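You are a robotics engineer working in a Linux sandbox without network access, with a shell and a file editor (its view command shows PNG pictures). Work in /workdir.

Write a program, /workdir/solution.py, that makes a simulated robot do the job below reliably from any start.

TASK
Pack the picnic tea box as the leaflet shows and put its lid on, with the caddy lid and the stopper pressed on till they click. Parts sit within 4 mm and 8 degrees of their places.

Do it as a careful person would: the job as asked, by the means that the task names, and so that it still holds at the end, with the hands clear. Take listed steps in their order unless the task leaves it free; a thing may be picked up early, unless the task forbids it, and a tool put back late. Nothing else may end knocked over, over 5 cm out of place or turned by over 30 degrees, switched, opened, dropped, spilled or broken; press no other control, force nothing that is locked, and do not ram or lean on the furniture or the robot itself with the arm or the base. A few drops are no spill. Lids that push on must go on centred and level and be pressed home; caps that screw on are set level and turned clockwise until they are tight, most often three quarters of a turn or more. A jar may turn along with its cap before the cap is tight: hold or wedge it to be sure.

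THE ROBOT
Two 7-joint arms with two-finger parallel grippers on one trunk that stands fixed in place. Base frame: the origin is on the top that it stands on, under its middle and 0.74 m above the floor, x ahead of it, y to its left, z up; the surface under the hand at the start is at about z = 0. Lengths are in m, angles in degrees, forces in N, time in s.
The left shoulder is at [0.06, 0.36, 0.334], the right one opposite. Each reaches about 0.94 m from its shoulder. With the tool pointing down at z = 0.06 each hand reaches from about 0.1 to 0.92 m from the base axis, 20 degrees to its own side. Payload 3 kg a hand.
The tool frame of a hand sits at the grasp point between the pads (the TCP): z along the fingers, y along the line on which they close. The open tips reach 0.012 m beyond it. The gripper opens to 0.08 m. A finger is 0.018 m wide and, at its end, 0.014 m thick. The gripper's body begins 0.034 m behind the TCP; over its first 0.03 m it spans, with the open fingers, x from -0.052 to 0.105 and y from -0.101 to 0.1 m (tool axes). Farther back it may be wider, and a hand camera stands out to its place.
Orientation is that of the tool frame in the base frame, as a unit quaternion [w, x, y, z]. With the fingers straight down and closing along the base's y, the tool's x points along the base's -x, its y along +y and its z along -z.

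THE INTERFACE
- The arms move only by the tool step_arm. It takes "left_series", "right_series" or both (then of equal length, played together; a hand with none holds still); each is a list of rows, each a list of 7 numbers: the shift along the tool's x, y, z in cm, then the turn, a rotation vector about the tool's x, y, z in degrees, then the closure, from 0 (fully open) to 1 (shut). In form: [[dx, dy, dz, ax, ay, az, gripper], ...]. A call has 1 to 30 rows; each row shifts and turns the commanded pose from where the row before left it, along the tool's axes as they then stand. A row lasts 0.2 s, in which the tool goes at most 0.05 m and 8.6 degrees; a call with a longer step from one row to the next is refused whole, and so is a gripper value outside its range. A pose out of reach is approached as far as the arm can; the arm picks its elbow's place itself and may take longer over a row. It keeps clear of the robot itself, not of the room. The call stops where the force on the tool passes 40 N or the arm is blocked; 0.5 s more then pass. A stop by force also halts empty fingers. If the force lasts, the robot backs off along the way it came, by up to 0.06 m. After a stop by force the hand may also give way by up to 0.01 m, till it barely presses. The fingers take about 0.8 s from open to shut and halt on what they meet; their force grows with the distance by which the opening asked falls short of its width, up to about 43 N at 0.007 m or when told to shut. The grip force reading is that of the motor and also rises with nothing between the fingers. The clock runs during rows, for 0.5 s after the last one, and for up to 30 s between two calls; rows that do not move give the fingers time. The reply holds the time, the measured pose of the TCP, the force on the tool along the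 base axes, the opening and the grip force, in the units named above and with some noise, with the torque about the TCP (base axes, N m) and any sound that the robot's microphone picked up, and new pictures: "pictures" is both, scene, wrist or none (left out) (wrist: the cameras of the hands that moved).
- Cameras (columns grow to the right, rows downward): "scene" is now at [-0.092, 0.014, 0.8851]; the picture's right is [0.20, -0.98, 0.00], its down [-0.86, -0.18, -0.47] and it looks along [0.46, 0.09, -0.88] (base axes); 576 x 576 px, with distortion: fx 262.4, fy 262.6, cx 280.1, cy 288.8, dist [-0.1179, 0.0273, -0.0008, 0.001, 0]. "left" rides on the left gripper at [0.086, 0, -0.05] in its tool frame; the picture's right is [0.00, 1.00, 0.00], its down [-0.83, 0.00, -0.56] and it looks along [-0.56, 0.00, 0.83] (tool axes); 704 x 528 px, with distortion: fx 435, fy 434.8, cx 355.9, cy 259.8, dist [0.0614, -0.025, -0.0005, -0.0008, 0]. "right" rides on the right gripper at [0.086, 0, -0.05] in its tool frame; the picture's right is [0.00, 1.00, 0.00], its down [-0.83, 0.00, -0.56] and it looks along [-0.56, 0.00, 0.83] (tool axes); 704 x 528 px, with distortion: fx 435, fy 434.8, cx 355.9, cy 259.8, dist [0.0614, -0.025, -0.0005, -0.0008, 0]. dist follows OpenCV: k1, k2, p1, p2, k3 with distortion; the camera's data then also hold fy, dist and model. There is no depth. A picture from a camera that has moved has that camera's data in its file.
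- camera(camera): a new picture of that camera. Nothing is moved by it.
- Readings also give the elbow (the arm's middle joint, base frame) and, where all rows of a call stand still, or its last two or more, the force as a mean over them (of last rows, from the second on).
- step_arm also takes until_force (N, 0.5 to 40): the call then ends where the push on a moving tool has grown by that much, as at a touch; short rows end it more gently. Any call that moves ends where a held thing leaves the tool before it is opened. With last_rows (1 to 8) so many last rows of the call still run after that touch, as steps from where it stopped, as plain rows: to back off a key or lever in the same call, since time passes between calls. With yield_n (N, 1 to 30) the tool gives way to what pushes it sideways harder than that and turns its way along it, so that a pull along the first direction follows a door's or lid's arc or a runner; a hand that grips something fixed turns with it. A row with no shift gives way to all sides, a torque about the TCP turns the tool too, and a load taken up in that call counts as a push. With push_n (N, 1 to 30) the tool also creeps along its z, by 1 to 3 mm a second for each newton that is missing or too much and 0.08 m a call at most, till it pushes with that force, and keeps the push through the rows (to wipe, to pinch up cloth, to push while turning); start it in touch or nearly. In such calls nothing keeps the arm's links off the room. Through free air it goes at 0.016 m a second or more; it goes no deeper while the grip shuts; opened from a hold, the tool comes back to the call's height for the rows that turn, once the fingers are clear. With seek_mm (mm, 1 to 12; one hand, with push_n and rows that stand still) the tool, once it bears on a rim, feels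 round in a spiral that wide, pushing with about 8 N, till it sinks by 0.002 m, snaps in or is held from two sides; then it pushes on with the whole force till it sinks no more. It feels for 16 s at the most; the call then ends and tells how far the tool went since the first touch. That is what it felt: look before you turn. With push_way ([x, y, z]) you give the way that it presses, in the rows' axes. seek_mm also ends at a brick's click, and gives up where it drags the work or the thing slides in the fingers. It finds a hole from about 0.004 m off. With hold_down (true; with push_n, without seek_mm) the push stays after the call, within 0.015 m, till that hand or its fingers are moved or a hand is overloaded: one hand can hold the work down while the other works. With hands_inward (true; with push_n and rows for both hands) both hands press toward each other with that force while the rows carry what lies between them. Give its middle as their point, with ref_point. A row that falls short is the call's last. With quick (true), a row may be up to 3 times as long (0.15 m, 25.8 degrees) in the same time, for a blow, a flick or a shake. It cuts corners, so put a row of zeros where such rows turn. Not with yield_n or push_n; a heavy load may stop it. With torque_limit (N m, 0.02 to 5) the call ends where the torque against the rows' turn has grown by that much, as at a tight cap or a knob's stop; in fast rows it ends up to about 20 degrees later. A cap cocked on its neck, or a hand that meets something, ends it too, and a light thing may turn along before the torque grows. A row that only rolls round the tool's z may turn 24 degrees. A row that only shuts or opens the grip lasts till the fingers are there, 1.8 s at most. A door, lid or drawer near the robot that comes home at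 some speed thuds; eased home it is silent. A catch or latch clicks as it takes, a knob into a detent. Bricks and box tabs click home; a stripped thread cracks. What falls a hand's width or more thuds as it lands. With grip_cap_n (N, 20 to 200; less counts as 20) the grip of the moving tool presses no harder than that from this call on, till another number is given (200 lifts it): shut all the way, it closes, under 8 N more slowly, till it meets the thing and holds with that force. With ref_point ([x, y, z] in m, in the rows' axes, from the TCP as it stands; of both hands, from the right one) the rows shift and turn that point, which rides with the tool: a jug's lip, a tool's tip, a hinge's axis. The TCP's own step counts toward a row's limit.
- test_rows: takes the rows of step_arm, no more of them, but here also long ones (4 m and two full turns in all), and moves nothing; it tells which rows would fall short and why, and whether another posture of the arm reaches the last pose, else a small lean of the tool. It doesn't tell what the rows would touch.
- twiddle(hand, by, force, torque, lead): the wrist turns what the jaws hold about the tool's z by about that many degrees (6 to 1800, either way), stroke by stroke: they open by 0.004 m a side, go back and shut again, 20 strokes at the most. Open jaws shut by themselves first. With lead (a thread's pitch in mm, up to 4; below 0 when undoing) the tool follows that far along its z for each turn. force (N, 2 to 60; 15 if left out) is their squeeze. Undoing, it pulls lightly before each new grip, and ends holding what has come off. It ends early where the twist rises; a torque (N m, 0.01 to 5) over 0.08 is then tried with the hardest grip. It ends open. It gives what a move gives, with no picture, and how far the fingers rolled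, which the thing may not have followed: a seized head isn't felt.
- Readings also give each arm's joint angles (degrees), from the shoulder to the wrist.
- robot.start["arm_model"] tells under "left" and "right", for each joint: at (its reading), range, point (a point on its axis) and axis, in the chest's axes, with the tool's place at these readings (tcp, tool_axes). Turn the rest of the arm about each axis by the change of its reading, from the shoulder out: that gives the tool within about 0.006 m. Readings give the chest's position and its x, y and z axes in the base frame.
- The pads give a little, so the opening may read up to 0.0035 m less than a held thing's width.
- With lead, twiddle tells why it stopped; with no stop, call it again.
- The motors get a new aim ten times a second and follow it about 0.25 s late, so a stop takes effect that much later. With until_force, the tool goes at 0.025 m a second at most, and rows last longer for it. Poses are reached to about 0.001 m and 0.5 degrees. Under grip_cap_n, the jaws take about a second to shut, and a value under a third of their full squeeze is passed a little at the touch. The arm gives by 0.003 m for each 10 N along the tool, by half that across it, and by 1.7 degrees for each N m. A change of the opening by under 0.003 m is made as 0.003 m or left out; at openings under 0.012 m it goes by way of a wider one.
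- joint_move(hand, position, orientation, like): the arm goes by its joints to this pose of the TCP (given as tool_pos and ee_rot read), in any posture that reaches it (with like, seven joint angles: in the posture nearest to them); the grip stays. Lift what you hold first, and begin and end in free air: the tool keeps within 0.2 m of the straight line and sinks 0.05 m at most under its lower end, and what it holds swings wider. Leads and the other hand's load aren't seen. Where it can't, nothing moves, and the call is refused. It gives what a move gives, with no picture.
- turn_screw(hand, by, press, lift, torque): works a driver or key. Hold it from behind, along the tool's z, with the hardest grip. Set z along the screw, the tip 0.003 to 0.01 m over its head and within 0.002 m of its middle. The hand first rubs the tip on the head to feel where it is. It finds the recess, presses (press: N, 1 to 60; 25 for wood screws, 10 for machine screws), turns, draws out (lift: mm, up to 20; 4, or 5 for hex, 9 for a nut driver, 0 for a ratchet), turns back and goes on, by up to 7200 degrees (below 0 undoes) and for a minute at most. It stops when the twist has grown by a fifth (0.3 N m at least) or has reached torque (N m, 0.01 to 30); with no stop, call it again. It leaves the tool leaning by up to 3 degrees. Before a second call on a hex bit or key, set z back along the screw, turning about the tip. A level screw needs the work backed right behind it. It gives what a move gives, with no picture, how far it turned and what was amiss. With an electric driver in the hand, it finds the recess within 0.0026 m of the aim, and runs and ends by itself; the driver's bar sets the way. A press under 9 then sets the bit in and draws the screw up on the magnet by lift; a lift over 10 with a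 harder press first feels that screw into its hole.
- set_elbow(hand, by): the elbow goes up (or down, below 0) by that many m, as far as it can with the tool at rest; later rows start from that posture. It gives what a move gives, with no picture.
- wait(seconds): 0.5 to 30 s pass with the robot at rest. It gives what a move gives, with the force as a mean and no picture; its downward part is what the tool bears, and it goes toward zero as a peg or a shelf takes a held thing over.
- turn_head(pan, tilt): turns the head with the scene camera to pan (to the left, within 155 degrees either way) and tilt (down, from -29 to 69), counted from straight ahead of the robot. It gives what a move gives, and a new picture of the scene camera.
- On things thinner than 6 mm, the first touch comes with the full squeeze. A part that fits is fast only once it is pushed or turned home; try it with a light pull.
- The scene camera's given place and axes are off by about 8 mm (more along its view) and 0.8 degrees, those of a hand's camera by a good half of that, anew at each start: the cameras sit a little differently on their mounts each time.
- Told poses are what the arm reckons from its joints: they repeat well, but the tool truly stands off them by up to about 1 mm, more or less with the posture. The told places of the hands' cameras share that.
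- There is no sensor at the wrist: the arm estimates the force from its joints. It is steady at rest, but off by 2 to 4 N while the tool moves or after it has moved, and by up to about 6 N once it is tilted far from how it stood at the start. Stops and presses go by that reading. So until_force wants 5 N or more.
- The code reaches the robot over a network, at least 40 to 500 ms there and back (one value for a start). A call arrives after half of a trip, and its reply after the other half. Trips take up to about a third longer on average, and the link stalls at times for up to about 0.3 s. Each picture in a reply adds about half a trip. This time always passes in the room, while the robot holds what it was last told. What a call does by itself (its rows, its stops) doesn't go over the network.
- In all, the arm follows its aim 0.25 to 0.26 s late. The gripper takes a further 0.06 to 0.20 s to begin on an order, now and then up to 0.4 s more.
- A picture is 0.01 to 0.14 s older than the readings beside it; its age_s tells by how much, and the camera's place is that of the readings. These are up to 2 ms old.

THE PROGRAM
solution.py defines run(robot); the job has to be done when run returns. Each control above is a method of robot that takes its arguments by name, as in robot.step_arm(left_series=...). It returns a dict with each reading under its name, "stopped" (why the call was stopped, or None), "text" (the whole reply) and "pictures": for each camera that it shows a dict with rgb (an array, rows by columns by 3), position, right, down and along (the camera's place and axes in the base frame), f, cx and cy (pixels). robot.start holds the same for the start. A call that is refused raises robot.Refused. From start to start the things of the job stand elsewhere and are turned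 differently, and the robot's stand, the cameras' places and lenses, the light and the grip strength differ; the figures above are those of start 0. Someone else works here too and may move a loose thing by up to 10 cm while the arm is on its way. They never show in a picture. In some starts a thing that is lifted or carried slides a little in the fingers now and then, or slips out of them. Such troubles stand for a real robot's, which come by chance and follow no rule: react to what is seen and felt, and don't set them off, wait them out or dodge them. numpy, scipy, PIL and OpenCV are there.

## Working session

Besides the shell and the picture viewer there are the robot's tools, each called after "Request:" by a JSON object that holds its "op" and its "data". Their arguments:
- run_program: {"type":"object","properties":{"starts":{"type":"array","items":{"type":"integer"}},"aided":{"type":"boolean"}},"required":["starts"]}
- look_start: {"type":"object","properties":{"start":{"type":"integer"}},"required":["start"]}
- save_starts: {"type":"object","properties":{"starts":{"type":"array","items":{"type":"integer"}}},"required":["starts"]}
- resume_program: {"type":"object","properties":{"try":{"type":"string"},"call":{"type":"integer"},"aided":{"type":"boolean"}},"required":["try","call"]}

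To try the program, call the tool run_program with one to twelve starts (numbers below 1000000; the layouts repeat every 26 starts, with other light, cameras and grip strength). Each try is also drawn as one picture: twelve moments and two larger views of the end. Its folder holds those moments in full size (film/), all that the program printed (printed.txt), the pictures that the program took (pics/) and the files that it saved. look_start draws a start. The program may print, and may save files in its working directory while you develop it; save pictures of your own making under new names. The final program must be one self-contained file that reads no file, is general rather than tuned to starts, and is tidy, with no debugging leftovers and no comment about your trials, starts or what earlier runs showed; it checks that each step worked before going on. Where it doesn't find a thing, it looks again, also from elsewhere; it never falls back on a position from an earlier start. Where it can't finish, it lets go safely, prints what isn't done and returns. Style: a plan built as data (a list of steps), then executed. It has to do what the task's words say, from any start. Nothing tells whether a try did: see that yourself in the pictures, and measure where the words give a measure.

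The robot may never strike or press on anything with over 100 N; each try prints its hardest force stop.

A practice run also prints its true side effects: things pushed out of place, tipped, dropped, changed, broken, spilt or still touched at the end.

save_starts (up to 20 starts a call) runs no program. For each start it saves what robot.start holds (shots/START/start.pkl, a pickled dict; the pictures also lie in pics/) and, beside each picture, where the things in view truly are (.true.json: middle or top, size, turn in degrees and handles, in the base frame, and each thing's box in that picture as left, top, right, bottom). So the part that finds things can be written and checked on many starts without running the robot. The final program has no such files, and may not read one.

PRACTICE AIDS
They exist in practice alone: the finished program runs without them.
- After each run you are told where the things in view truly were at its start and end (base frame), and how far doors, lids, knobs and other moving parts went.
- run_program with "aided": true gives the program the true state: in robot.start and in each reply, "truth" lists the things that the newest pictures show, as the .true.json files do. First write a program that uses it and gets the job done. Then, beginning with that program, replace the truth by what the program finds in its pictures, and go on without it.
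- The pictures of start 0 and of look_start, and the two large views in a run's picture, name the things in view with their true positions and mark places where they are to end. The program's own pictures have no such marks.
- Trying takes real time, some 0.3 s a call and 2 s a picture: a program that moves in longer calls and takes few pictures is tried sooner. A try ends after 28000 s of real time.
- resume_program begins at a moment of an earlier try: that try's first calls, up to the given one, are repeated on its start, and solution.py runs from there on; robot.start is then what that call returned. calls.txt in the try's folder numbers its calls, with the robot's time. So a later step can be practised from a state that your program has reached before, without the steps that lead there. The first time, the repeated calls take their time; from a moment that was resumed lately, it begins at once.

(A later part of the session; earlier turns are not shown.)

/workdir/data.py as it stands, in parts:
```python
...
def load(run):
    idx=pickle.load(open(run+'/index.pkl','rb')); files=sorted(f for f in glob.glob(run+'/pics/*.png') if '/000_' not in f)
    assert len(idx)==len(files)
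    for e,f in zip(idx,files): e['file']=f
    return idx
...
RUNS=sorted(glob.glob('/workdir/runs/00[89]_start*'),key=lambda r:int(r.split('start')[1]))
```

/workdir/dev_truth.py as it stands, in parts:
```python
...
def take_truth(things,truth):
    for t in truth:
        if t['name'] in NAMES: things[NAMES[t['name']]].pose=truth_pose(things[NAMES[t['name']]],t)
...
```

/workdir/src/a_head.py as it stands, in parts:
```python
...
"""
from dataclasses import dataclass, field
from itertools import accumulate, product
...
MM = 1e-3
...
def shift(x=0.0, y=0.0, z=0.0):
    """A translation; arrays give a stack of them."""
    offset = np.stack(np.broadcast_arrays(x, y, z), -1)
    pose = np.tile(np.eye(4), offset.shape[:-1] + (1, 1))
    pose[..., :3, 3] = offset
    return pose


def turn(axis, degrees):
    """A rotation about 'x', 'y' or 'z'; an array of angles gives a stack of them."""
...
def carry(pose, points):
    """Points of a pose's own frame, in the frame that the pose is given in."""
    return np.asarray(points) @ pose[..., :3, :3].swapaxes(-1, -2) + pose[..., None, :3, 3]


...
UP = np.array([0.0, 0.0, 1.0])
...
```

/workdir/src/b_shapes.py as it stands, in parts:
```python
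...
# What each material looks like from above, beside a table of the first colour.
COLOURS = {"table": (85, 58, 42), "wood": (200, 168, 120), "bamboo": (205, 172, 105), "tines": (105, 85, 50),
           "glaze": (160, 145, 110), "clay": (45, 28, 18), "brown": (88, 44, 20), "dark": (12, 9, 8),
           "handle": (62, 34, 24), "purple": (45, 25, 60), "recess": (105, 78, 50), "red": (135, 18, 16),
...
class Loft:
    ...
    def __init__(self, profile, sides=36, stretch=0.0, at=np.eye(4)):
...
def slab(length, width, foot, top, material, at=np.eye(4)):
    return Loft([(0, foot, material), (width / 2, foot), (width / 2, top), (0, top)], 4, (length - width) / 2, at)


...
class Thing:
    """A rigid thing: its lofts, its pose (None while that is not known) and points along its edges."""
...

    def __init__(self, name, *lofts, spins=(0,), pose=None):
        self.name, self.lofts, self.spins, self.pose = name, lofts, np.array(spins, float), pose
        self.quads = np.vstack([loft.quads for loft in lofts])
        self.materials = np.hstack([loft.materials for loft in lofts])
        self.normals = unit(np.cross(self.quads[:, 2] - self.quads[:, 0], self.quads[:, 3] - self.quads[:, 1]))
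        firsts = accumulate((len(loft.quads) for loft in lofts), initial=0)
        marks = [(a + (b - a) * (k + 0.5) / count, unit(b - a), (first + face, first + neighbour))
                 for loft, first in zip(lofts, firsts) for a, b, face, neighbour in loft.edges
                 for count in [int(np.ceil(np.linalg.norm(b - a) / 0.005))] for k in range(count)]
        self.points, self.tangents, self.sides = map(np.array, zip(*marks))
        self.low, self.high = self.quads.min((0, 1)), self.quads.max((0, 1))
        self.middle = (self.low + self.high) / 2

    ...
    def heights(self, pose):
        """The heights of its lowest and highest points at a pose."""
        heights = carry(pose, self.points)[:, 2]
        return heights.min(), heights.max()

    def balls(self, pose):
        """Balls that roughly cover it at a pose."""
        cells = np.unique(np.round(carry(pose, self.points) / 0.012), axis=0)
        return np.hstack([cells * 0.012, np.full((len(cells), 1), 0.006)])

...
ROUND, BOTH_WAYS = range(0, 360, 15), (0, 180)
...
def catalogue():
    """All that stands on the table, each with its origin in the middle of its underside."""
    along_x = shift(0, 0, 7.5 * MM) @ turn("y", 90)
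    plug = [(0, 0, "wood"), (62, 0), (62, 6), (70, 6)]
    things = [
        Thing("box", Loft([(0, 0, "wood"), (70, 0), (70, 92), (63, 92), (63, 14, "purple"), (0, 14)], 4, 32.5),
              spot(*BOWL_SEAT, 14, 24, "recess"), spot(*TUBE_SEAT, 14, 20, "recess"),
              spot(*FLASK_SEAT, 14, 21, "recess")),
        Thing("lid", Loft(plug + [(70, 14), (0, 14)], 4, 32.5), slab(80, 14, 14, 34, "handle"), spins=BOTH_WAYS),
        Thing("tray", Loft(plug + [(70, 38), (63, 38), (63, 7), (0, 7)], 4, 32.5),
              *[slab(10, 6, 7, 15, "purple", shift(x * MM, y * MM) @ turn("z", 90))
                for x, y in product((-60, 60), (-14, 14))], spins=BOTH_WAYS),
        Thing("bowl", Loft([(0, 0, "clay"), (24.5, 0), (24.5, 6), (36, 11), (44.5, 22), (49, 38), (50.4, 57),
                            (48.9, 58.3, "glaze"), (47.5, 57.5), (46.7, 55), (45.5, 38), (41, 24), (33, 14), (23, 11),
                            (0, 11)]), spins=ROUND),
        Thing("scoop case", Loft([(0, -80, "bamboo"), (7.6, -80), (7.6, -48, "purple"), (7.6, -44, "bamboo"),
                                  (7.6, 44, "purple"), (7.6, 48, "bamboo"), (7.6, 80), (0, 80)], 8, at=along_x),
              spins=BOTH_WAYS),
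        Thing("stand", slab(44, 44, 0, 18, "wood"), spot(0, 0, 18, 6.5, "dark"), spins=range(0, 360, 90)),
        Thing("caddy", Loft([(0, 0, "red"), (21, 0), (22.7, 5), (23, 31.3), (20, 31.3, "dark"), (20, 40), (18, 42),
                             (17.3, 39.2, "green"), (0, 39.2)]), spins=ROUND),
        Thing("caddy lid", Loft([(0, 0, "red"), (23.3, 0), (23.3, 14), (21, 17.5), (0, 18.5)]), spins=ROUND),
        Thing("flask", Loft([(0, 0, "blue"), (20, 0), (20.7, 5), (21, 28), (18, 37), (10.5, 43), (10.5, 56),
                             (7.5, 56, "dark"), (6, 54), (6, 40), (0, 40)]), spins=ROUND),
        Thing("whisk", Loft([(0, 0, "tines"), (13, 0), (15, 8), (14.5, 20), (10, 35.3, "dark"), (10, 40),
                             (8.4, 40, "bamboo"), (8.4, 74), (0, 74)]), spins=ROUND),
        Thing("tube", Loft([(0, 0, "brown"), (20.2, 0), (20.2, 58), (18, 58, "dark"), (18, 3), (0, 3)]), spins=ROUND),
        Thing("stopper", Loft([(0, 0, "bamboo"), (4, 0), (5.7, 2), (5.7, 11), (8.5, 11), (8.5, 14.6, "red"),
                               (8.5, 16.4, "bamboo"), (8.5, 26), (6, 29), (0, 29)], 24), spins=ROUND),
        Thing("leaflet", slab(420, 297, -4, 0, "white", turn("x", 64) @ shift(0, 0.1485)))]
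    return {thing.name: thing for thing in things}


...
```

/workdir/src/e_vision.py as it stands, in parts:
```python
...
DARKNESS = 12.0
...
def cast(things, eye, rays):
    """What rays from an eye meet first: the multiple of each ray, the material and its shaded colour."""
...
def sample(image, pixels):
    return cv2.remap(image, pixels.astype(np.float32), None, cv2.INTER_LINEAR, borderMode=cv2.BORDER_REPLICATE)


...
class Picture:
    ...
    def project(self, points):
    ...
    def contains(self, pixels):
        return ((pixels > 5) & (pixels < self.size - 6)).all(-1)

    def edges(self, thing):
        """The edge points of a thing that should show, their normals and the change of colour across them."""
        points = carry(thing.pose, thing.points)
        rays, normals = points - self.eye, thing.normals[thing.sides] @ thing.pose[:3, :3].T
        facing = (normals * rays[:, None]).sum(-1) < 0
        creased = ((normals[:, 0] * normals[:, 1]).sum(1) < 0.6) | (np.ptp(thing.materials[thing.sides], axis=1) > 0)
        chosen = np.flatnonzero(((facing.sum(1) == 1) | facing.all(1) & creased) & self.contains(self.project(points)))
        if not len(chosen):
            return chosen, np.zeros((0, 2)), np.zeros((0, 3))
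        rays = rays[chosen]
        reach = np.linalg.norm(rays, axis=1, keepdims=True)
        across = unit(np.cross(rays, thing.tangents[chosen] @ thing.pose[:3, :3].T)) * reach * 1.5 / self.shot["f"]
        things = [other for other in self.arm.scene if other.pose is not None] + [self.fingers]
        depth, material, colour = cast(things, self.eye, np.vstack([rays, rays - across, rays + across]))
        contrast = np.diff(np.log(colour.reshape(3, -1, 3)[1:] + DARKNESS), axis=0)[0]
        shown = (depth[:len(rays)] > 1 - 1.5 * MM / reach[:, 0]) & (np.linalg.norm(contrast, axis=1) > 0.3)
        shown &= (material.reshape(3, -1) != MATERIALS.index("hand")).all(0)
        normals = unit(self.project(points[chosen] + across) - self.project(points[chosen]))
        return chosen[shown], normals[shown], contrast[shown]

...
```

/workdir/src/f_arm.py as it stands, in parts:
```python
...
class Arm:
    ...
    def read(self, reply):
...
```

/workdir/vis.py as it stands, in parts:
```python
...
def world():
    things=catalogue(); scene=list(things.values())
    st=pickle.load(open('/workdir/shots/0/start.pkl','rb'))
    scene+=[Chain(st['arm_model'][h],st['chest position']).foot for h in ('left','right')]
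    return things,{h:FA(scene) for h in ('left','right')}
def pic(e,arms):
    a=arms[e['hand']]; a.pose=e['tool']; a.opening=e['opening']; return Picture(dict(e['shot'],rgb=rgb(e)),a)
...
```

View /workdir/tmp/b.png

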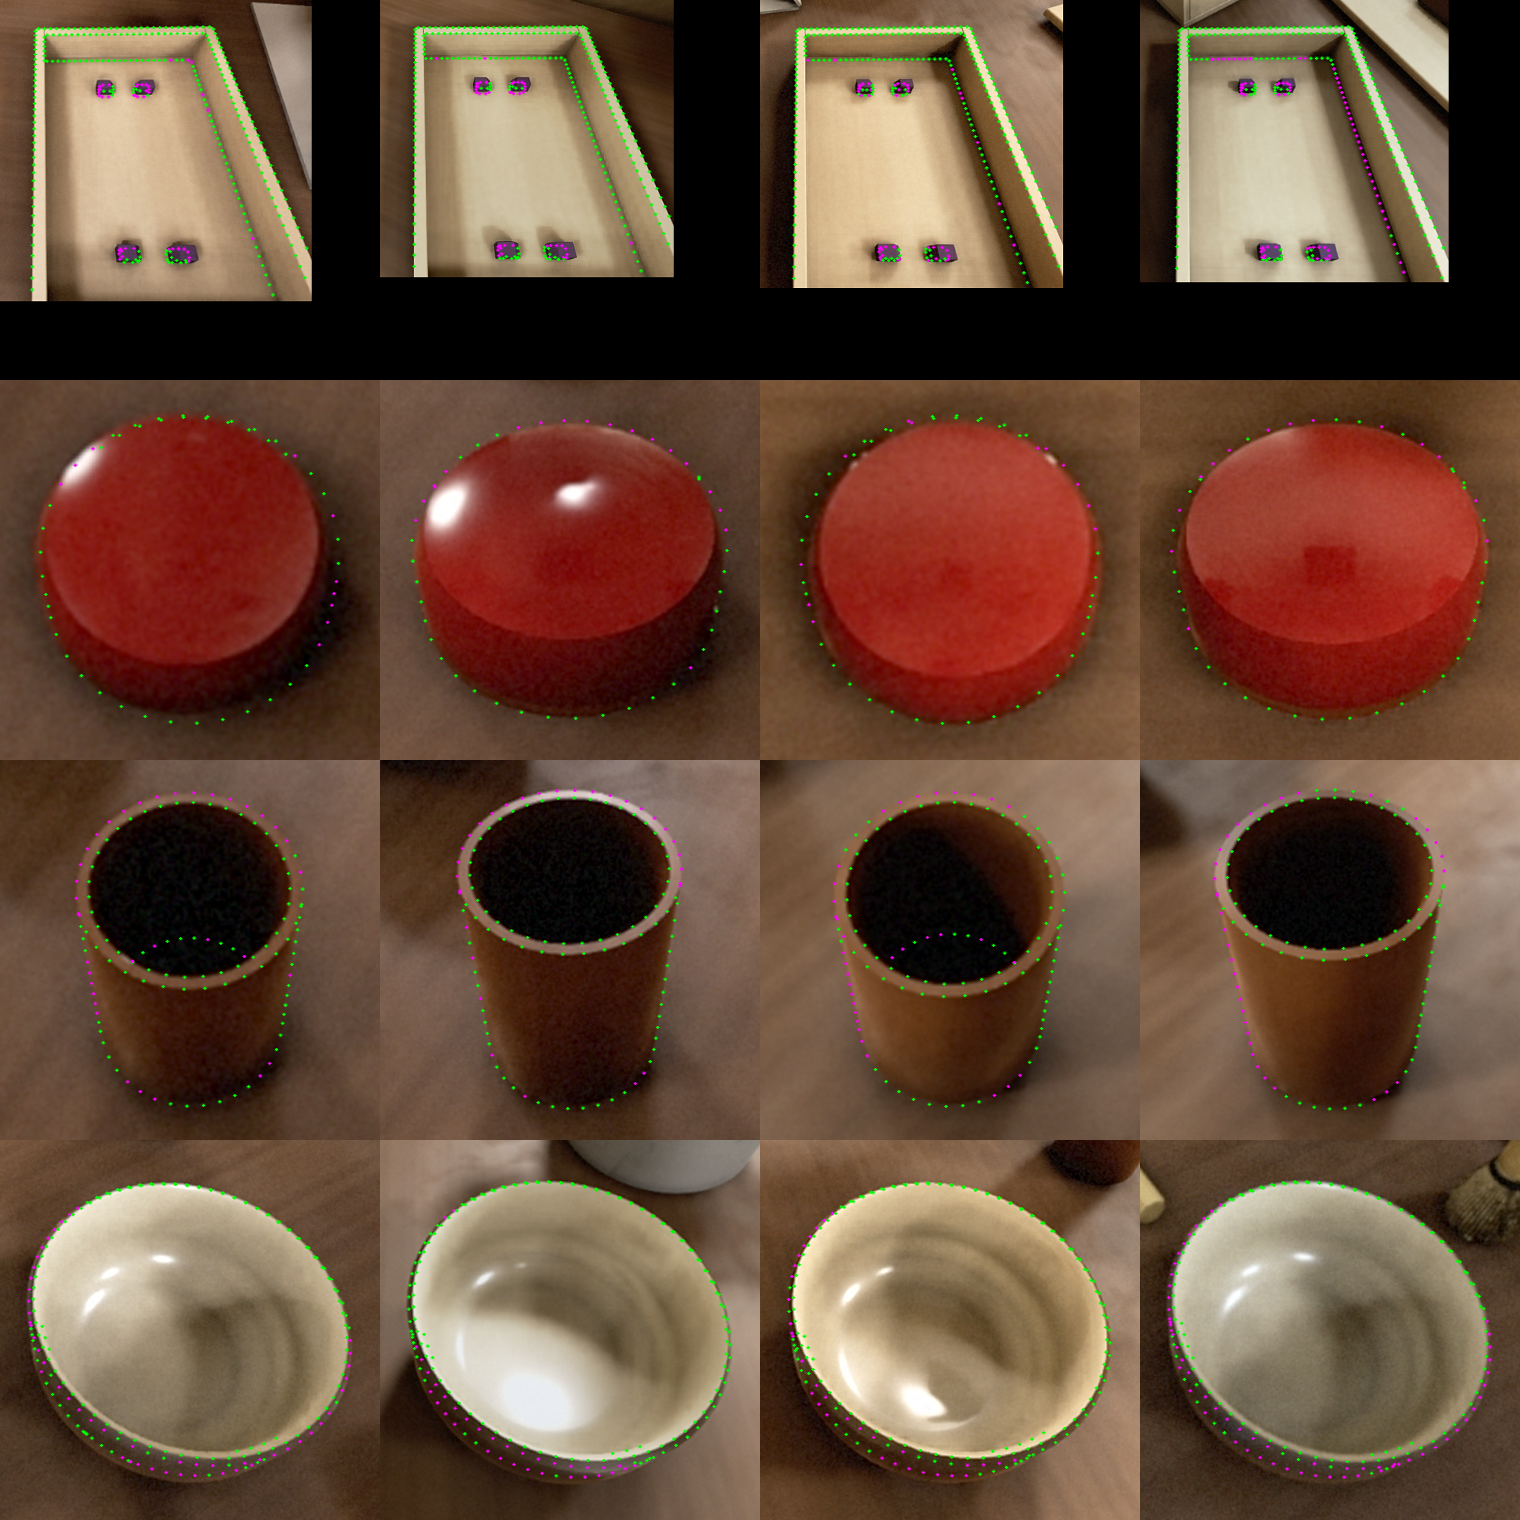

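```bash
cd /workdir && python - <<'E'
s=open('src/b_shapes.py').read()
s=s.replace('''(70, 38), (63, 38), (63, 7), (0, 7)], 4, 32.5),
              *[slab(10, 6, 7, 15, "purple",''','''(70, 38), (63, 38), (63, 8), (0, 8)], 4, 32.5),
              *[slab(10, 7, 8, 19, "purple",''')
s=s.replace('(7.6, -48, "purple"), (7.6, -44,','(7.6, -47, "purple"), (7.6, -43,').replace('(7.6, 44, "purple"), (7.6, 48,','(7.6, 43, "purple"), (7.6, 47,')
s=s.replace('(23.3, 0), (23.3, 14), (21, 17.5), (0, 18.5)]','(23, 0), (23, 8), (21.3, 17.3), (0, 18.7)]')
s=s.replace('''(20.2, 0), (20.2, 58), (18, 58, "dark"), (18, 3), (0, 3)]), spins=ROUND),''','''(20.2, 0), (20.2, 58, "table"), (18.1, 58, "dark"), (18.1, 3), (0, 3)]),
              spins=ROUND),''')
s=s.replace('"dark": (12, 9, 8)','"dark": (8, 6, 5)')
s=s.replace('''(44.5, 22), (49, 38), (50.4, 57),
                            (48.9, 58.3, "glaze"), (47.5, 57.5), (46.7, 55)''','''(44.5, 21), (49, 35), (50.6, 56.5),
                            (49, 58.5, "glaze"), (47.5, 57.5), (46.7, 55)''')
open('src/b_shapes.py','w').write(s)
E
python t_prof.py tray,"caddy lid",tube,bowl,caddy,whisk 2;  python - <<'E'
import cv2,numpy as np
ims=[cv2.imread(f'/workdir/tmp/p_{n}.png')[:380] for n in ('caddy lid','caddy','whisk')]
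cv2.imwrite('/workdir/tmp/b.png',np.vstack(ims[:4]))
import json,glob
for i in range(26):
    T={}
    for f in glob.glob(f'/workdir/shots/{i}/pics/*.true.json'):
        for t in json.load(open(f))['things']: T[t['name']]=t
    l=T['tea box leaflet']; print(l['centre'][:2],l['yaw'],end=' | ')
E
```

```text
tray 10 err sd [0.66 0.88 1.  ] mean [-0.38 -0.01 -0.18] max [1.12 1.67 1.47] support [0.78 0.78 0.83]
    0 ring (70.0, 38.0) x 290 d [ 0.16 -0.12] res 0.21
    0 ring (70.0, 38.0) y 665 d [ 0.03 -0.15] res 0.13
    0 ring (63.0, 38.0) x 260 d [ 0.15 -0.11] res 0.22
    0 ring (63.0, 38.0) y 380 d [0.12 0.26] res 0.29
    0 ring (63.0, 8.0) x 250 d [ 0.41 -0.71] res 0.98
    0 ring (63.0, 8.0) y 301 d [-0.58  0.18] res 1.23
    1 ring (3.5, 19.0) y 43 d [ 0.56  0.98 -0.06 -0.09] res 0.66
    1 side (3.5, 8.0) 66 d [0.54] res 0.65
    2 side (3.5, 8.0) 62 d [0.4] res 0.75
    3 ring (3.5, 19.0) y 49 d [ 0.4   1.03 -0.11 -0.05] res 0.55
    3 side (3.5, 8.0) 60 d [0.63] res 0.92
    4 side (3.5, 8.0) 62 d [0.65] res 0.84
caddy lid 12 err sd [0.39 0.85 0.52] mean [-0.16 -0.3   0.16] max [1.03 1.41 1.41] support [0.67 0.68 0.75]
    0 ring (23.0, 0.0) 158 d [-0.03 -0.06] res 0.49
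    0 ring (23.0, 8.0) 50 d [-0.14  2.5 ] res 0.51
    0 ring (21.3, 17.3) 405 d [-0.24 -0.46] res 0.43
    0 side (23.0, 0.0) 47 d [-0.24] res 0.44
    0 side (23.0, 8.0) 43 d [0.32] res 0.58
tube 22 err sd [0.71 0.97 0.66] mean [0.09 0.15 0.56] max [1.5  1.98 1.51] support [0.64 0.67 0.73]
    0 ring (20.2, 0.0) 293 d [1.2  1.93] res 1.56
    0 ring (20.2, 58.0) 308 d [-0.09 -0.03] res 0.18
    0 ring (18.1, 58.0) 756 d [ 0.06 -0.04] res 0.13
    0 side (20.2, 0.0) 358 d [-0.29] res 1.83
bowl 10 err sd [0.56 0.77 0.64] mean [-0.23  0.2  -0.09] max [1.23 1.28 0.97] support [0.71 0.73 0.85]
    0 ring (49.0, 35.0) 152 d [ 0.03 -0.4 ] res 0.68
    0 ring (50.6, 56.5) 263 d [ 0.2  -0.66] res 0.50
    0 ring (49.0, 58.5) 715 d [-0.    0.08] res 0.14
    0 ring (46.7, 55.0) 72 d [-0.15 -0.55] res 0.27
    0 side (49.0, 35.0) 58 d [-0.09] res 0.56
caddy 9 err sd [0.89 0.98 0.71] mean [ 0.11 -0.1   0.89] max [1.35 1.7  2.04] support [0.78 0.79 0.82]
    0 ring (22.7, 5.0) 101 d [-0.69 -1.51] res 0.52
    0 ring (23.0, 31.3) 140 d [0.28 0.39] res 0.32
    0 ring (20.0, 31.3) 136 d [-0.2  -0.42] res 0.21
    0 ring (20.0, 40.0) 184 d [ 0.08 -1.39] res 0.47
    0 ring (18.0, 42.0) 165 d [-0.04  0.07] res 0.15
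    0 ring (17.3, 39.2) 242 d [ 0.1  -0.46] res 0.28
    0 side (22.7, 5.0) 104 d [-0.44] res 0.89
whisk 18 err sd [0.52 0.97 0.67] mean [-0.34 -0.06 -0.23] max [1.27 1.87 1.18] support [0.64 0.72 0.81]
    0 ring (13.0, 0.0) 142 d [-0.5   2.16] res 1.44
    0 ring (15.0, 8.0) 128 d [-0.91  0.42] res 1.39
    0 ring (10.0, 35.3) 302 d [0.28 0.58] res 0.19
    0 ring (10.0, 40.0) 153 d [ 0.22 -2.48] res 0.40
    0 ring (8.4, 40.0) 306 d [ 0.4  -0.68] res 0.44
    0 ring (8.4, 74.0) 594 d [-0.44  0.88] res 0.44
    0 side (13.0, 0.0) 67 d [-0.93] res 1.50
    0 side (8.4, 40.0) 241 d [0.09] res 0.23
[0.65, 0.059] -90.0 | [0.678, -0.177] -92.0 | [0.638, 0.122] -91.0 | [0.659, -0.161] -89.0 | [0.689, 0.05] -90.0 | [0.669, -0.301] -90.0 | [0.689, 0.05] -90.0 | [0.669, -0.236] -92.0 | [0.654, 0.125] -91.0 | [0.689, -0.15] -90.0 | [0.641, -0.194] -90.0 | [0.689, -0.15] -90.0 | [0.689, -0.05] -90.0 | [0.662, -0.243] -89.0 | [0.689, -0.25] -90.0 | [0.661, -0.155] -90.0 | [0.689, 0.05] -90.0 | [0.649, 0.082] -91.0 | [0.663, 0.023] -95.0 | [0.689, -0.15] -90.0 | [0.639, -0.1] -90.0 | [0.65, -0.242] -90.0 | [0.68, 0.154] -91.0 | [0.658, -0.357] -93.0 | [0.687, 0.031] -90.0 | [0.667, -0.066] -90.0 | 
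```

View /workdir/tmp/b.png

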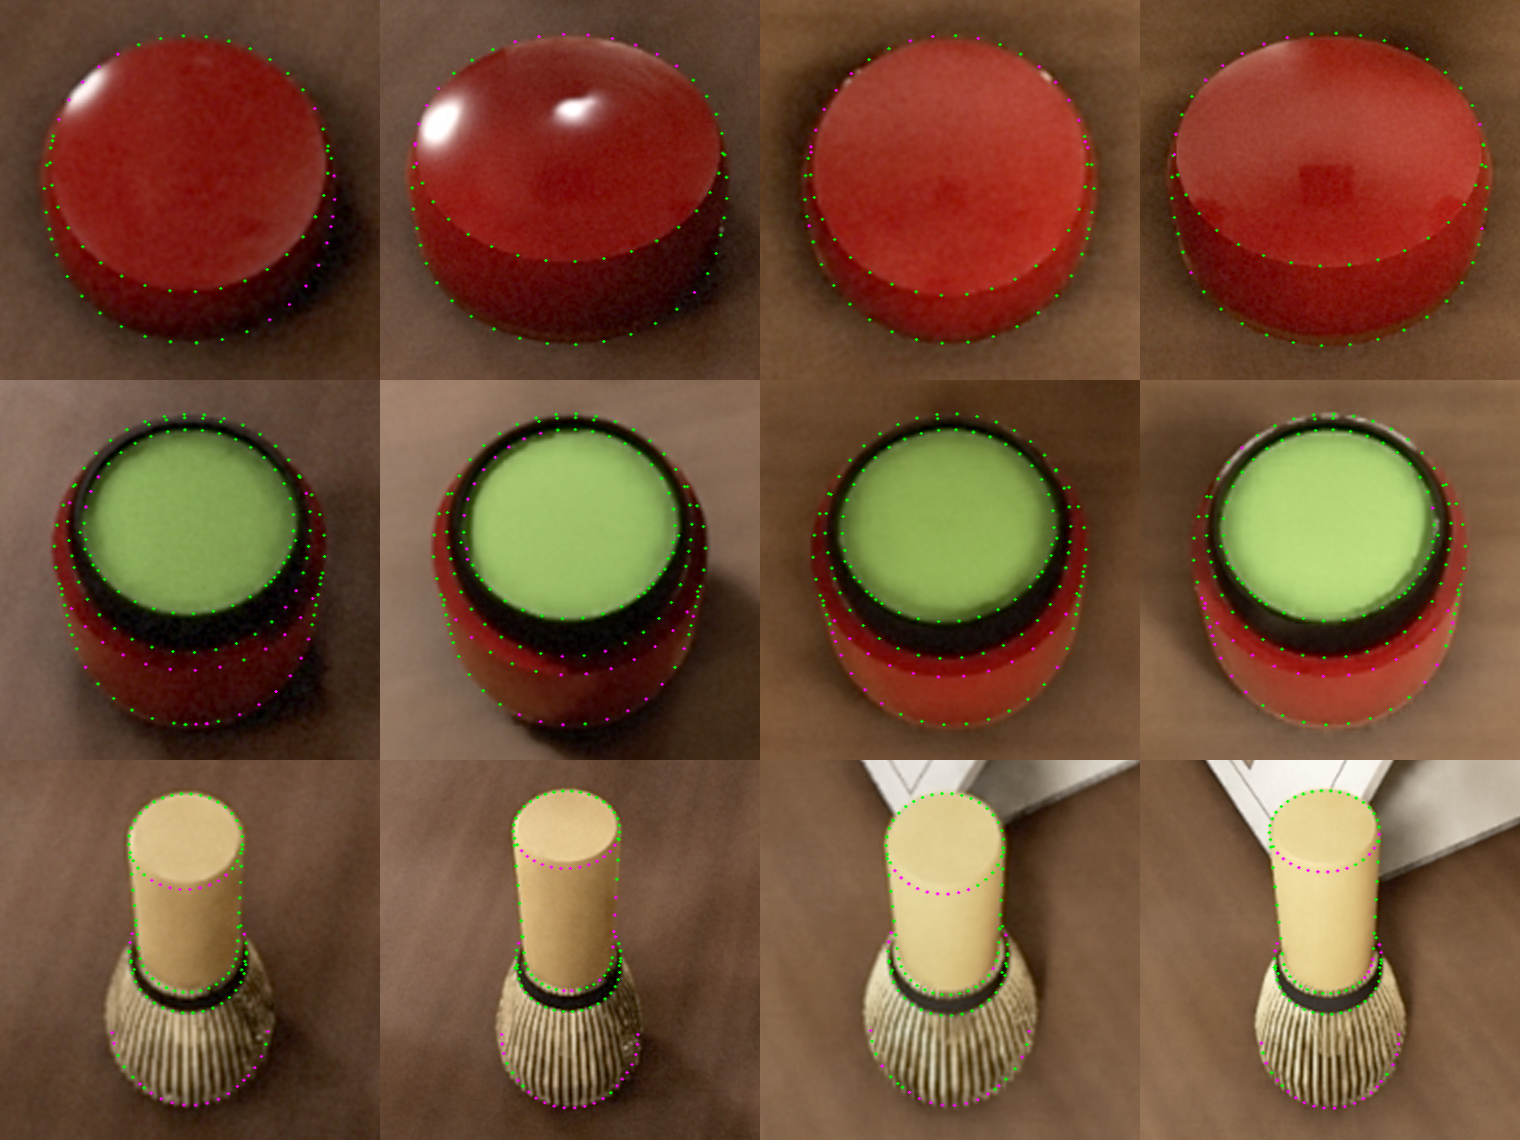

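```bash
cd /workdir && python - <<'E'
s=open('src/b_shapes.py').read()
s=s.replace('(23, 8), (21.3, 17.3), (0, 18.7)]','(23, 10), (21.1, 17), (0, 18.7)]')
s=s.replace('(22.7, 5), (23, 31.3), (20, 31.3, "dark"), (20, 40), (18, 42)','(22.2, 3.5), (23.1, 31.3), (20, 31.3, "dark"), (20, 38.8), (18, 42)')
s=s.replace('(17.3, 39.2, "green"), (0, 39.2)','(17.3, 39, "green"), (0, 39)')
s=s.replace('''(13, 0), (15, 8), (14.5, 20), (10, 35.3, "dark"), (10, 40),
                             (8.4, 40, "bamboo"), (8.4, 74), (0, 74)]''','''(12, 0), (14.5, 8), (14.5, 20), (10.2, 35.6, "dark"), (10.2, 39),
                             (8.6, 39.5, "bamboo"), (8.6, 73), (7.8, 74.5), (0, 74.5)]''')
s=s.replace('"tines": (105, 85, 50)','"tines": (135, 112, 72)')
s=s.replace('slab(10, 7, 8, 19, "purple"','slab(11, 8, 8, 20, "purple"')
s=s.replace('''    def __init__(self, name, *lofts, spins=(0,), pose=None):
        self.name, self.lofts, self.spins, self.pose = name, lofts, np.array(spins, float), pose
''','''    def __init__(self, name, *lofts, spins=(0,), pose=None):
        self.name, self.lofts, self.spins, self.pose = name, lofts, np.array(spins, float), pose
''')
s=s.replace('''    def balls(self, pose):
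        """Balls that roughly''','''    def resting(self, attitude):
        """Its pose on the table in an attitude, with its middle over the origin."""
        pose = attitude @ shift(*-self.middle)
        return shift(z=-self.heights(pose)[0]) @ pose

    def balls(self, pose):
        """Balls that roughly''')
open('src/b_shapes.py','w').write(s)
open('src/e_zfind.py','w').write('''

# ---------------------------------------------------------------- finding

TABLE = np.array([[0.0, -0.86], [0.74, 0.72]])
TINTS = np.array([[0.3, 0.3, 0.3], [1.0, -1.0, 0.0], [0.0, 1.0, -1.0]], np.float32)


def grid(low, high, step, height):
    return shift(np.arange(low[0], high[0], step)[:, None], np.arange(low[1], high[1], step), height)[..., :3, 3]


def tints(rgb):
    """Brightness and hue, in a form that the strength of the light only adds to."""
    return np.log(rgb + DARKNESS).astype(np.float32) @ TINTS.T


def sketch(thing, pose, step):
    """How a thing at a pose over the origin looks from far above, with a strip of table around it."""
    half = step * np.ceil(np.abs(carry(pose, thing.points)[:, :2]).max(0) / step + 3)
    points, eye = grid(-half, half + step / 2, step, 0.0), 20 * UP
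    stand_in = Thing(thing.name, *thing.lofts, pose=pose)
    colours = cast([stand_in], eye, points.reshape(-1, 3) - eye)[2].reshape(points.shape)
    return tints(cv2.GaussianBlur(colours, (0, 0), 0.7)), half


def guesses(pictures, thing, attitudes, area):
    """Poses at which some picture looks like the thing: (likeness, pose, picture), the best first."""
    step = np.clip(np.max(thing.high - thing.low) / 40, 1.5 * MM, 5 * MM)
    found, views = [], {}
    for pose in map(thing.resting, attitudes):
        pattern, half = sketch(thing, pose, step)
        height = round(min(0.9 * thing.heights(pose)[1], 0.09), 2)
        if height not in views:
            points = grid(*area + [[-0.12], [0.12]], step, height)
            views[height] = points, [tints(picture.colours(points)) for picture in pictures]
        points, maps = views[height]
        for picture, seen in zip(pictures, maps):
            gain = cv2.matchTemplate(seen, pattern, cv2.TM_CCOEFF) / pattern.var((0, 1)).sum() / pattern[..., 0].size
            likeness = cv2.matchTemplate(seen, pattern, cv2.TM_CCOEFF_NORMED) * np.sqrt(np.clip(gain, 0, 1))
            for row, column in np.argwhere((likeness == cv2.dilate(likeness, np.ones((9, 9)))) & (likeness > 0.25)):
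                place = points[row, column, :2] + half
                if (area[0] < place).all() and (place < area[1]).all():
                    found.append((likeness[row, column], shift(*place) @ pose, picture))
    return sorted(found, key=lambda guess: -guess[0])
''')
s=open('src/e_vision.py').read()
s=s.replace('''    def edges(self, thing):''','''    def colours(self, points):
        """The colours that show at a grid of points; the usual one where they are out of view."""
        pixels = self.project(points)
        return np.where(self.contains(pixels)[..., None], sample(self.rgb, pixels), np.median(self.rgb, (0, 1)))

    def edges(self, thing):''')
open('src/e_vision.py','w').write(s)
E
cat > t_find.py <<'E'
from vis import *
cal=pickle.load(open('tmp/cal.pkl','rb'))
ATT={'box':turn('z',np.arange(0,180,10.)),'lid':turn('z',np.arange(0,180,10.)),'tray':turn('z',np.arange(0,180,10.)),'scoop case':turn('z',np.arange(0,180,6.)),'leaflet':turn('z',np.arange(-96,-83,6.)),
 'stopper':turn('z',np.arange(0,360,20.))@turn('y',90),'stand':turn('z',np.arange(0,90,15.))}
res={}
for r in RUNS[int(sys.argv[1])::int(sys.argv[2])]:
    idx=load(r); things,arms=world()
    for e in idx[:10][::-1]: take_truth(things,e['truth'])
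    for h in arms: arms[h].mount=cal[r,h][0]
    ps=[pic(e,arms) for e in idx if e['tag']=='survey']
    line=r[-7:]
    for n,th in things.items():
        if th.pose is None: continue
        t=time.time(); g=guesses(ps,th,ATT.get(n,[np.eye(4)]),TABLE)
        d=np.array([np.linalg.norm((carry(p,[th.middle])[0]-th.centre)[:2]) for _,p,_ in g]); sc=np.array([x[0] for x in g])
        ok=d<(0.05 if n=='leaflet' else 0.016)
        good=sc[ok].max() if ok.any() else 0; far=d>0.04; bad=sc[far].max() if far.any() else 0
        res.setdefault(n,[]).append((good,bad,time.time()-t))
for n,v in res.items():
    v=np.array(v); print('%10s'%n,'t %.1f'%v[:,2].mean(),' '.join('%2d/%2d'%(a*100,b*100) for a,b,_ in v))
E
(python t_find.py 0 4 > tmp/o0 & python t_find.py 1 4 > tmp/o1; wait; cat tmp/o0 tmp/o1)
```

```text
       box t 3.3 37/ 0 38/ 0 28/ 0 28/ 0 25/ 0 29/ 0
       lid t 2.3 70/57 78/66 63/56 64/50 78/54 65/61
      tray t 3.0 67/62 74/70 63/58 58/56 64/69 57/69
      bowl t 0.8 72/59 54/65 77/60 53/65 74/68  0/64
scoop case t 4.2 81/63 76/67 69/76 77/71 73/60 77/59
     caddy t 1.7 53/ 0 68/ 0 63/27 73/ 0 58/ 0 63/ 0
 caddy lid t 1.5 68/ 0 75/32 73/43 74/28 61/27 60/34
     flask t 1.4 41/26 47/30 47/28 54/28 65/ 0 45/ 0
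     whisk t 1.1 73/58 62/61 70/57 66/65 67/65 69/66
      tube t 1.5 80/54 82/50 87/54 58/64 73/58 82/57
   stopper t 19.4 71/78 83/73 80/77 83/77 85/73 85/76
   leaflet t 0.4 45/44  0/39 38/40 33/27  0/35 46/39
       box t 3.3 26/ 0 40/ 0 28/ 0 42/ 0 27/25  0/26
       lid t 2.4 68/60 60/57 68/44 70/56 69/59 70/58
      tray t 2.8 67/60 66/48 50/57 56/59 54/62 67/57
      bowl t 0.8 60/66 64/58 66/65 60/65 72/71 66/65
scoop case t 4.2 74/69 72/75 70/63 81/69 75/65 68/67
     caddy t 1.6 69/ 0 65/28 67/ 0 67/26 52/27 48/29
 caddy lid t 1.7 73/36 65/ 0 67/37 66/ 0 65/34 69/39
     flask t 1.6 68/29 50/28 50/26 42/28 43/ 0 52/29
     whisk t 1.1 66/66 56/53 64/58 64/59 60/70 63/59
      tube t 1.5 87/53 76/61 67/60 90/64 68/56 86/62
   stopper t 18.1 86/75 76/75 83/73 82/78 86/73 81/73
   leaflet t 0.4 29/34 36/36  0/29 48/39 56/38 49/37
```

```bash
cd /workdir && cat > src/e_zfind.py <<'E'


# ---------------------------------------------------------------- finding

TABLE = np.array([[0.0, -0.86], [0.74, 0.72]])
TINTS = np.array([[0.3, 0.3, 0.3], [1.0, -1.0, 0.0], [0.0, 1.0, -1.0]], np.float32)


def grid(low, high, step, height):
    x, y = np.meshgrid(np.arange(low[0], high[0], step), np.arange(low[1], high[1], step), indexing="ij")
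    return np.dstack([x, y, np.full(x.shape, height)])


def features(rgb):
    """Brightness and hue, in a form that the strength of the light only adds to, and their levelled slopes."""
    tints = np.log(rgb + DARKNESS).astype(np.float32) @ TINTS.T
    slopes = np.gradient(cv2.GaussianBlur(tints, (0, 0), 1.0), axis=(0, 1))
    return tints, slopes / (np.linalg.norm(slopes, axis=(0, 3), keepdims=True) + np.float32(0.04))


class Sketch:
    """How a thing at a pose over the origin looks from far above, with a strip of table around it."""

    def __init__(self, thing, pose, step):
        self.half = step * np.ceil(np.abs(carry(pose, thing.points)[:, :2]).max(0) / step + 3)
        points, eye = grid(-self.half, self.half + step / 2, step, 0.0), 20 * UP
        depth, _, colours = cast([thing.at(pose)], eye, points.reshape(-1, 3) - eye)
        heights = cv2.dilate(np.maximum(eye[2] * (1 - depth), 0).reshape(points.shape[:2]), np.ones((7, 7)))
        self.tints, self.slopes = features(cv2.GaussianBlur(colours.reshape(points.shape), (0, 0), 0.7))
        self.slopes *= np.where(heights > heights.max() - 0.035, 1, 0.1)[..., None]

    def likeness(self, tints, slopes):
        """From 0 to 1 for each place on a map."""
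        gain = cv2.matchTemplate(tints, self.tints, cv2.TM_CCOEFF) / ((self.tints - self.tints.mean((0, 1))) ** 2).sum()
        areas = cv2.matchTemplate(tints, self.tints, cv2.TM_CCOEFF_NORMED) * np.sqrt(np.clip(gain, 0, 1))
        edges = sum(cv2.matchTemplate(seen, drawn, cv2.TM_CCORR) for seen, drawn in zip(slopes, self.slopes))
        return (areas + edges / np.linalg.norm(self.slopes, axis=(0, 3)).sum()) / 2


def guesses(pictures, thing, attitudes, area):
    """Poses at which some picture looks like the thing, as (likeness, pose, picture), the best first."""
    step = np.clip(np.max(thing.high - thing.low) / 35, 2.5 * MM, 5 * MM)
    found, maps = [], {}
    for pose in map(thing.resting, attitudes):
        sketch, height = Sketch(thing, pose, step), round(min(0.85 * thing.heights(pose)[1], 0.09), 2)
        for picture in pictures:
            if (picture, height) not in maps:
                points = grid(*np.clip(picture.eye[:2] + [[-0.45], [0.45]], area[0], area[1]) + [[-0.25], [0.25]] * np.ones(2) * 0 + [[-1], [1]] * (sketch.half.max() + 0.02), step, height)
                maps[picture, height] = points, features(picture.colours(points))
            points, seen = maps[picture, height]
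            likeness = sketch.likeness(*seen)
            for row, column in np.argwhere((likeness == cv2.dilate(likeness, np.ones((9, 9)))) & (likeness > 0.15)):
                place = points[row, column, :2] + sketch.half
                if (area[0] < place).all() and (place < area[1]).all():
                    found.append((likeness[row, column], shift(*place) @ pose, picture))
    return sorted(found, key=lambda guess: -guess[0])
E
python - <<'E'
s=open('/workdir/src/b_shapes.py').read()
s=s.replace('''    def resting(self, attitude):''','''    def at(self, pose):
        """A stand-in for it at another pose."""
        twin = copy(self)
        twin.pose = pose
        return twin

    def resting(self, attitude):''')
open('/workdir/src/b_shapes.py','w').write(s)
s=open('/workdir/src/a_head.py').read()
s=s.replace('from dataclasses','from copy import copy\nfrom dataclasses')
open('/workdir/src/a_head.py','w').write(s)
E
sed -i "s/np.arange(0,360,20.)/np.arange(0,360,30.)/" t_find.py
(python t_find.py 0 4 > tmp/o0 & python t_find.py 1 4 > tmp/o1; wait; cat tmp/o0 tmp/o1)
```

```text
Traceback (most recent call last):
  File "/workdir/t_find.py", line 14, in <module>
    t=time.time(); g=guesses(ps,th,ATT.get(n,[np.eye(4)]),TABLE)
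                     ~~~~~~~^^^^^^^^^^^^^^^^^^^^^^^^^^^^^^^^^^^^
  File "<string>", line 570, in guesses
TypeError: can't multiply sequence by non-int of type 'numpy.float64'
Traceback (most recent call last):
  File "/workdir/t_find.py", line 14, in <module>
    t=time.time(); g=guesses(ps,th,ATT.get(n,[np.eye(4)]),TABLE)
                     ~~~~~~~^^^^^^^^^^^^^^^^^^^^^^^^^^^^^^^^^^^^
  File "<string>", line 570, in guesses
TypeError: can't multiply sequence by non-int of type 'numpy.float64'
```

```bash
cd /workdir && python - <<'E'
s=open('/workdir/src/e_zfind.py').read()
a=s.index("                points = grid(*np.clip"); b=s.index("                maps[picture, height] =")
s=s[:a]+'''                low, high = np.clip([picture.eye[:2] - 0.45, picture.eye[:2] + 0.45], *area)
                points = grid(low - margin, high + margin, step, height)
'''+s[b:]
s=s.replace('''    step = np.clip(np.max(thing.high - thing.low) / 35, 2.5 * MM, 5 * MM)
''','''    size = np.linalg.norm(thing.high - thing.low)
    step, margin = np.clip(size / 45, 2.5 * MM, 5 * MM), size / 2 + 0.025
''')
open('/workdir/src/e_zfind.py','w').write(s)
E
(python t_find.py 0 4 > tmp/o0 & python t_find.py 1 4 > tmp/o1; wait; cat tmp/o0 tmp/o1)
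```

```text
       box t 3.8 39/23 38/26 33/24 38/30 30/20 33/23
       lid t 3.0 57/42 61/44 53/44 58/34 60/36 56/46
      tray t 3.4 50/47 55/51 47/44 44/48 48/50 43/54
      bowl t 0.6 52/46 40/52 57/47 39/52 53/52 24/50
scoop case t 10.0 68/60 55/61 57/60 64/60 65/63 68/64
     caddy t 0.7 49/20 61/21 60/24 64/23 55/22 59/23
 caddy lid t 0.7 65/24 72/37 70/46 72/32 62/31 60/37
     flask t 0.7 48/29 52/32 54/31 56/32 63/29 52/27
     whisk t 0.7 63/59 57/62 61/58 66/63 61/60 63/60
      tube t 0.7 69/53 68/55 74/56 48/60 60/60 70/60
   stopper t 6.0 62/66 69/64 64/68 66/67 73/63 65/64
   leaflet t 0.9 20/38  0/28 34/38 17/35  0/32 44/41
       box t 3.5 34/22 44/22 36/25 46/32 36/29 33/28
       lid t 3.0 57/41 49/38 60/33 59/45 57/46 58/40
      tray t 3.6 48/48 49/39 42/48 44/49 43/50 50/47
      bowl t 0.6 42/54 47/47 46/50 40/53 53/56 49/48
scoop case t 9.7 64/68 60/62 60/63 58/59 65/68 60/65
     caddy t 0.7 64/25 58/24 61/20 60/25 47/25 49/28
 caddy lid t 0.6 69/40 65/20 67/40 66/22 65/38 67/42
     flask t 0.7 66/31 57/31 57/30 50/31 48/28 56/33
     whisk t 0.7 63/60 53/57 60/63 60/59 56/62 62/55
      tube t 0.7 74/54 61/60 52/60 75/60 56/59 72/63
   stopper t 5.8 71/67 57/62 68/70 68/68 69/66 67/70
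   leaflet t 0.9  0/33 19/30  0/22 29/37 24/43 42/42
```

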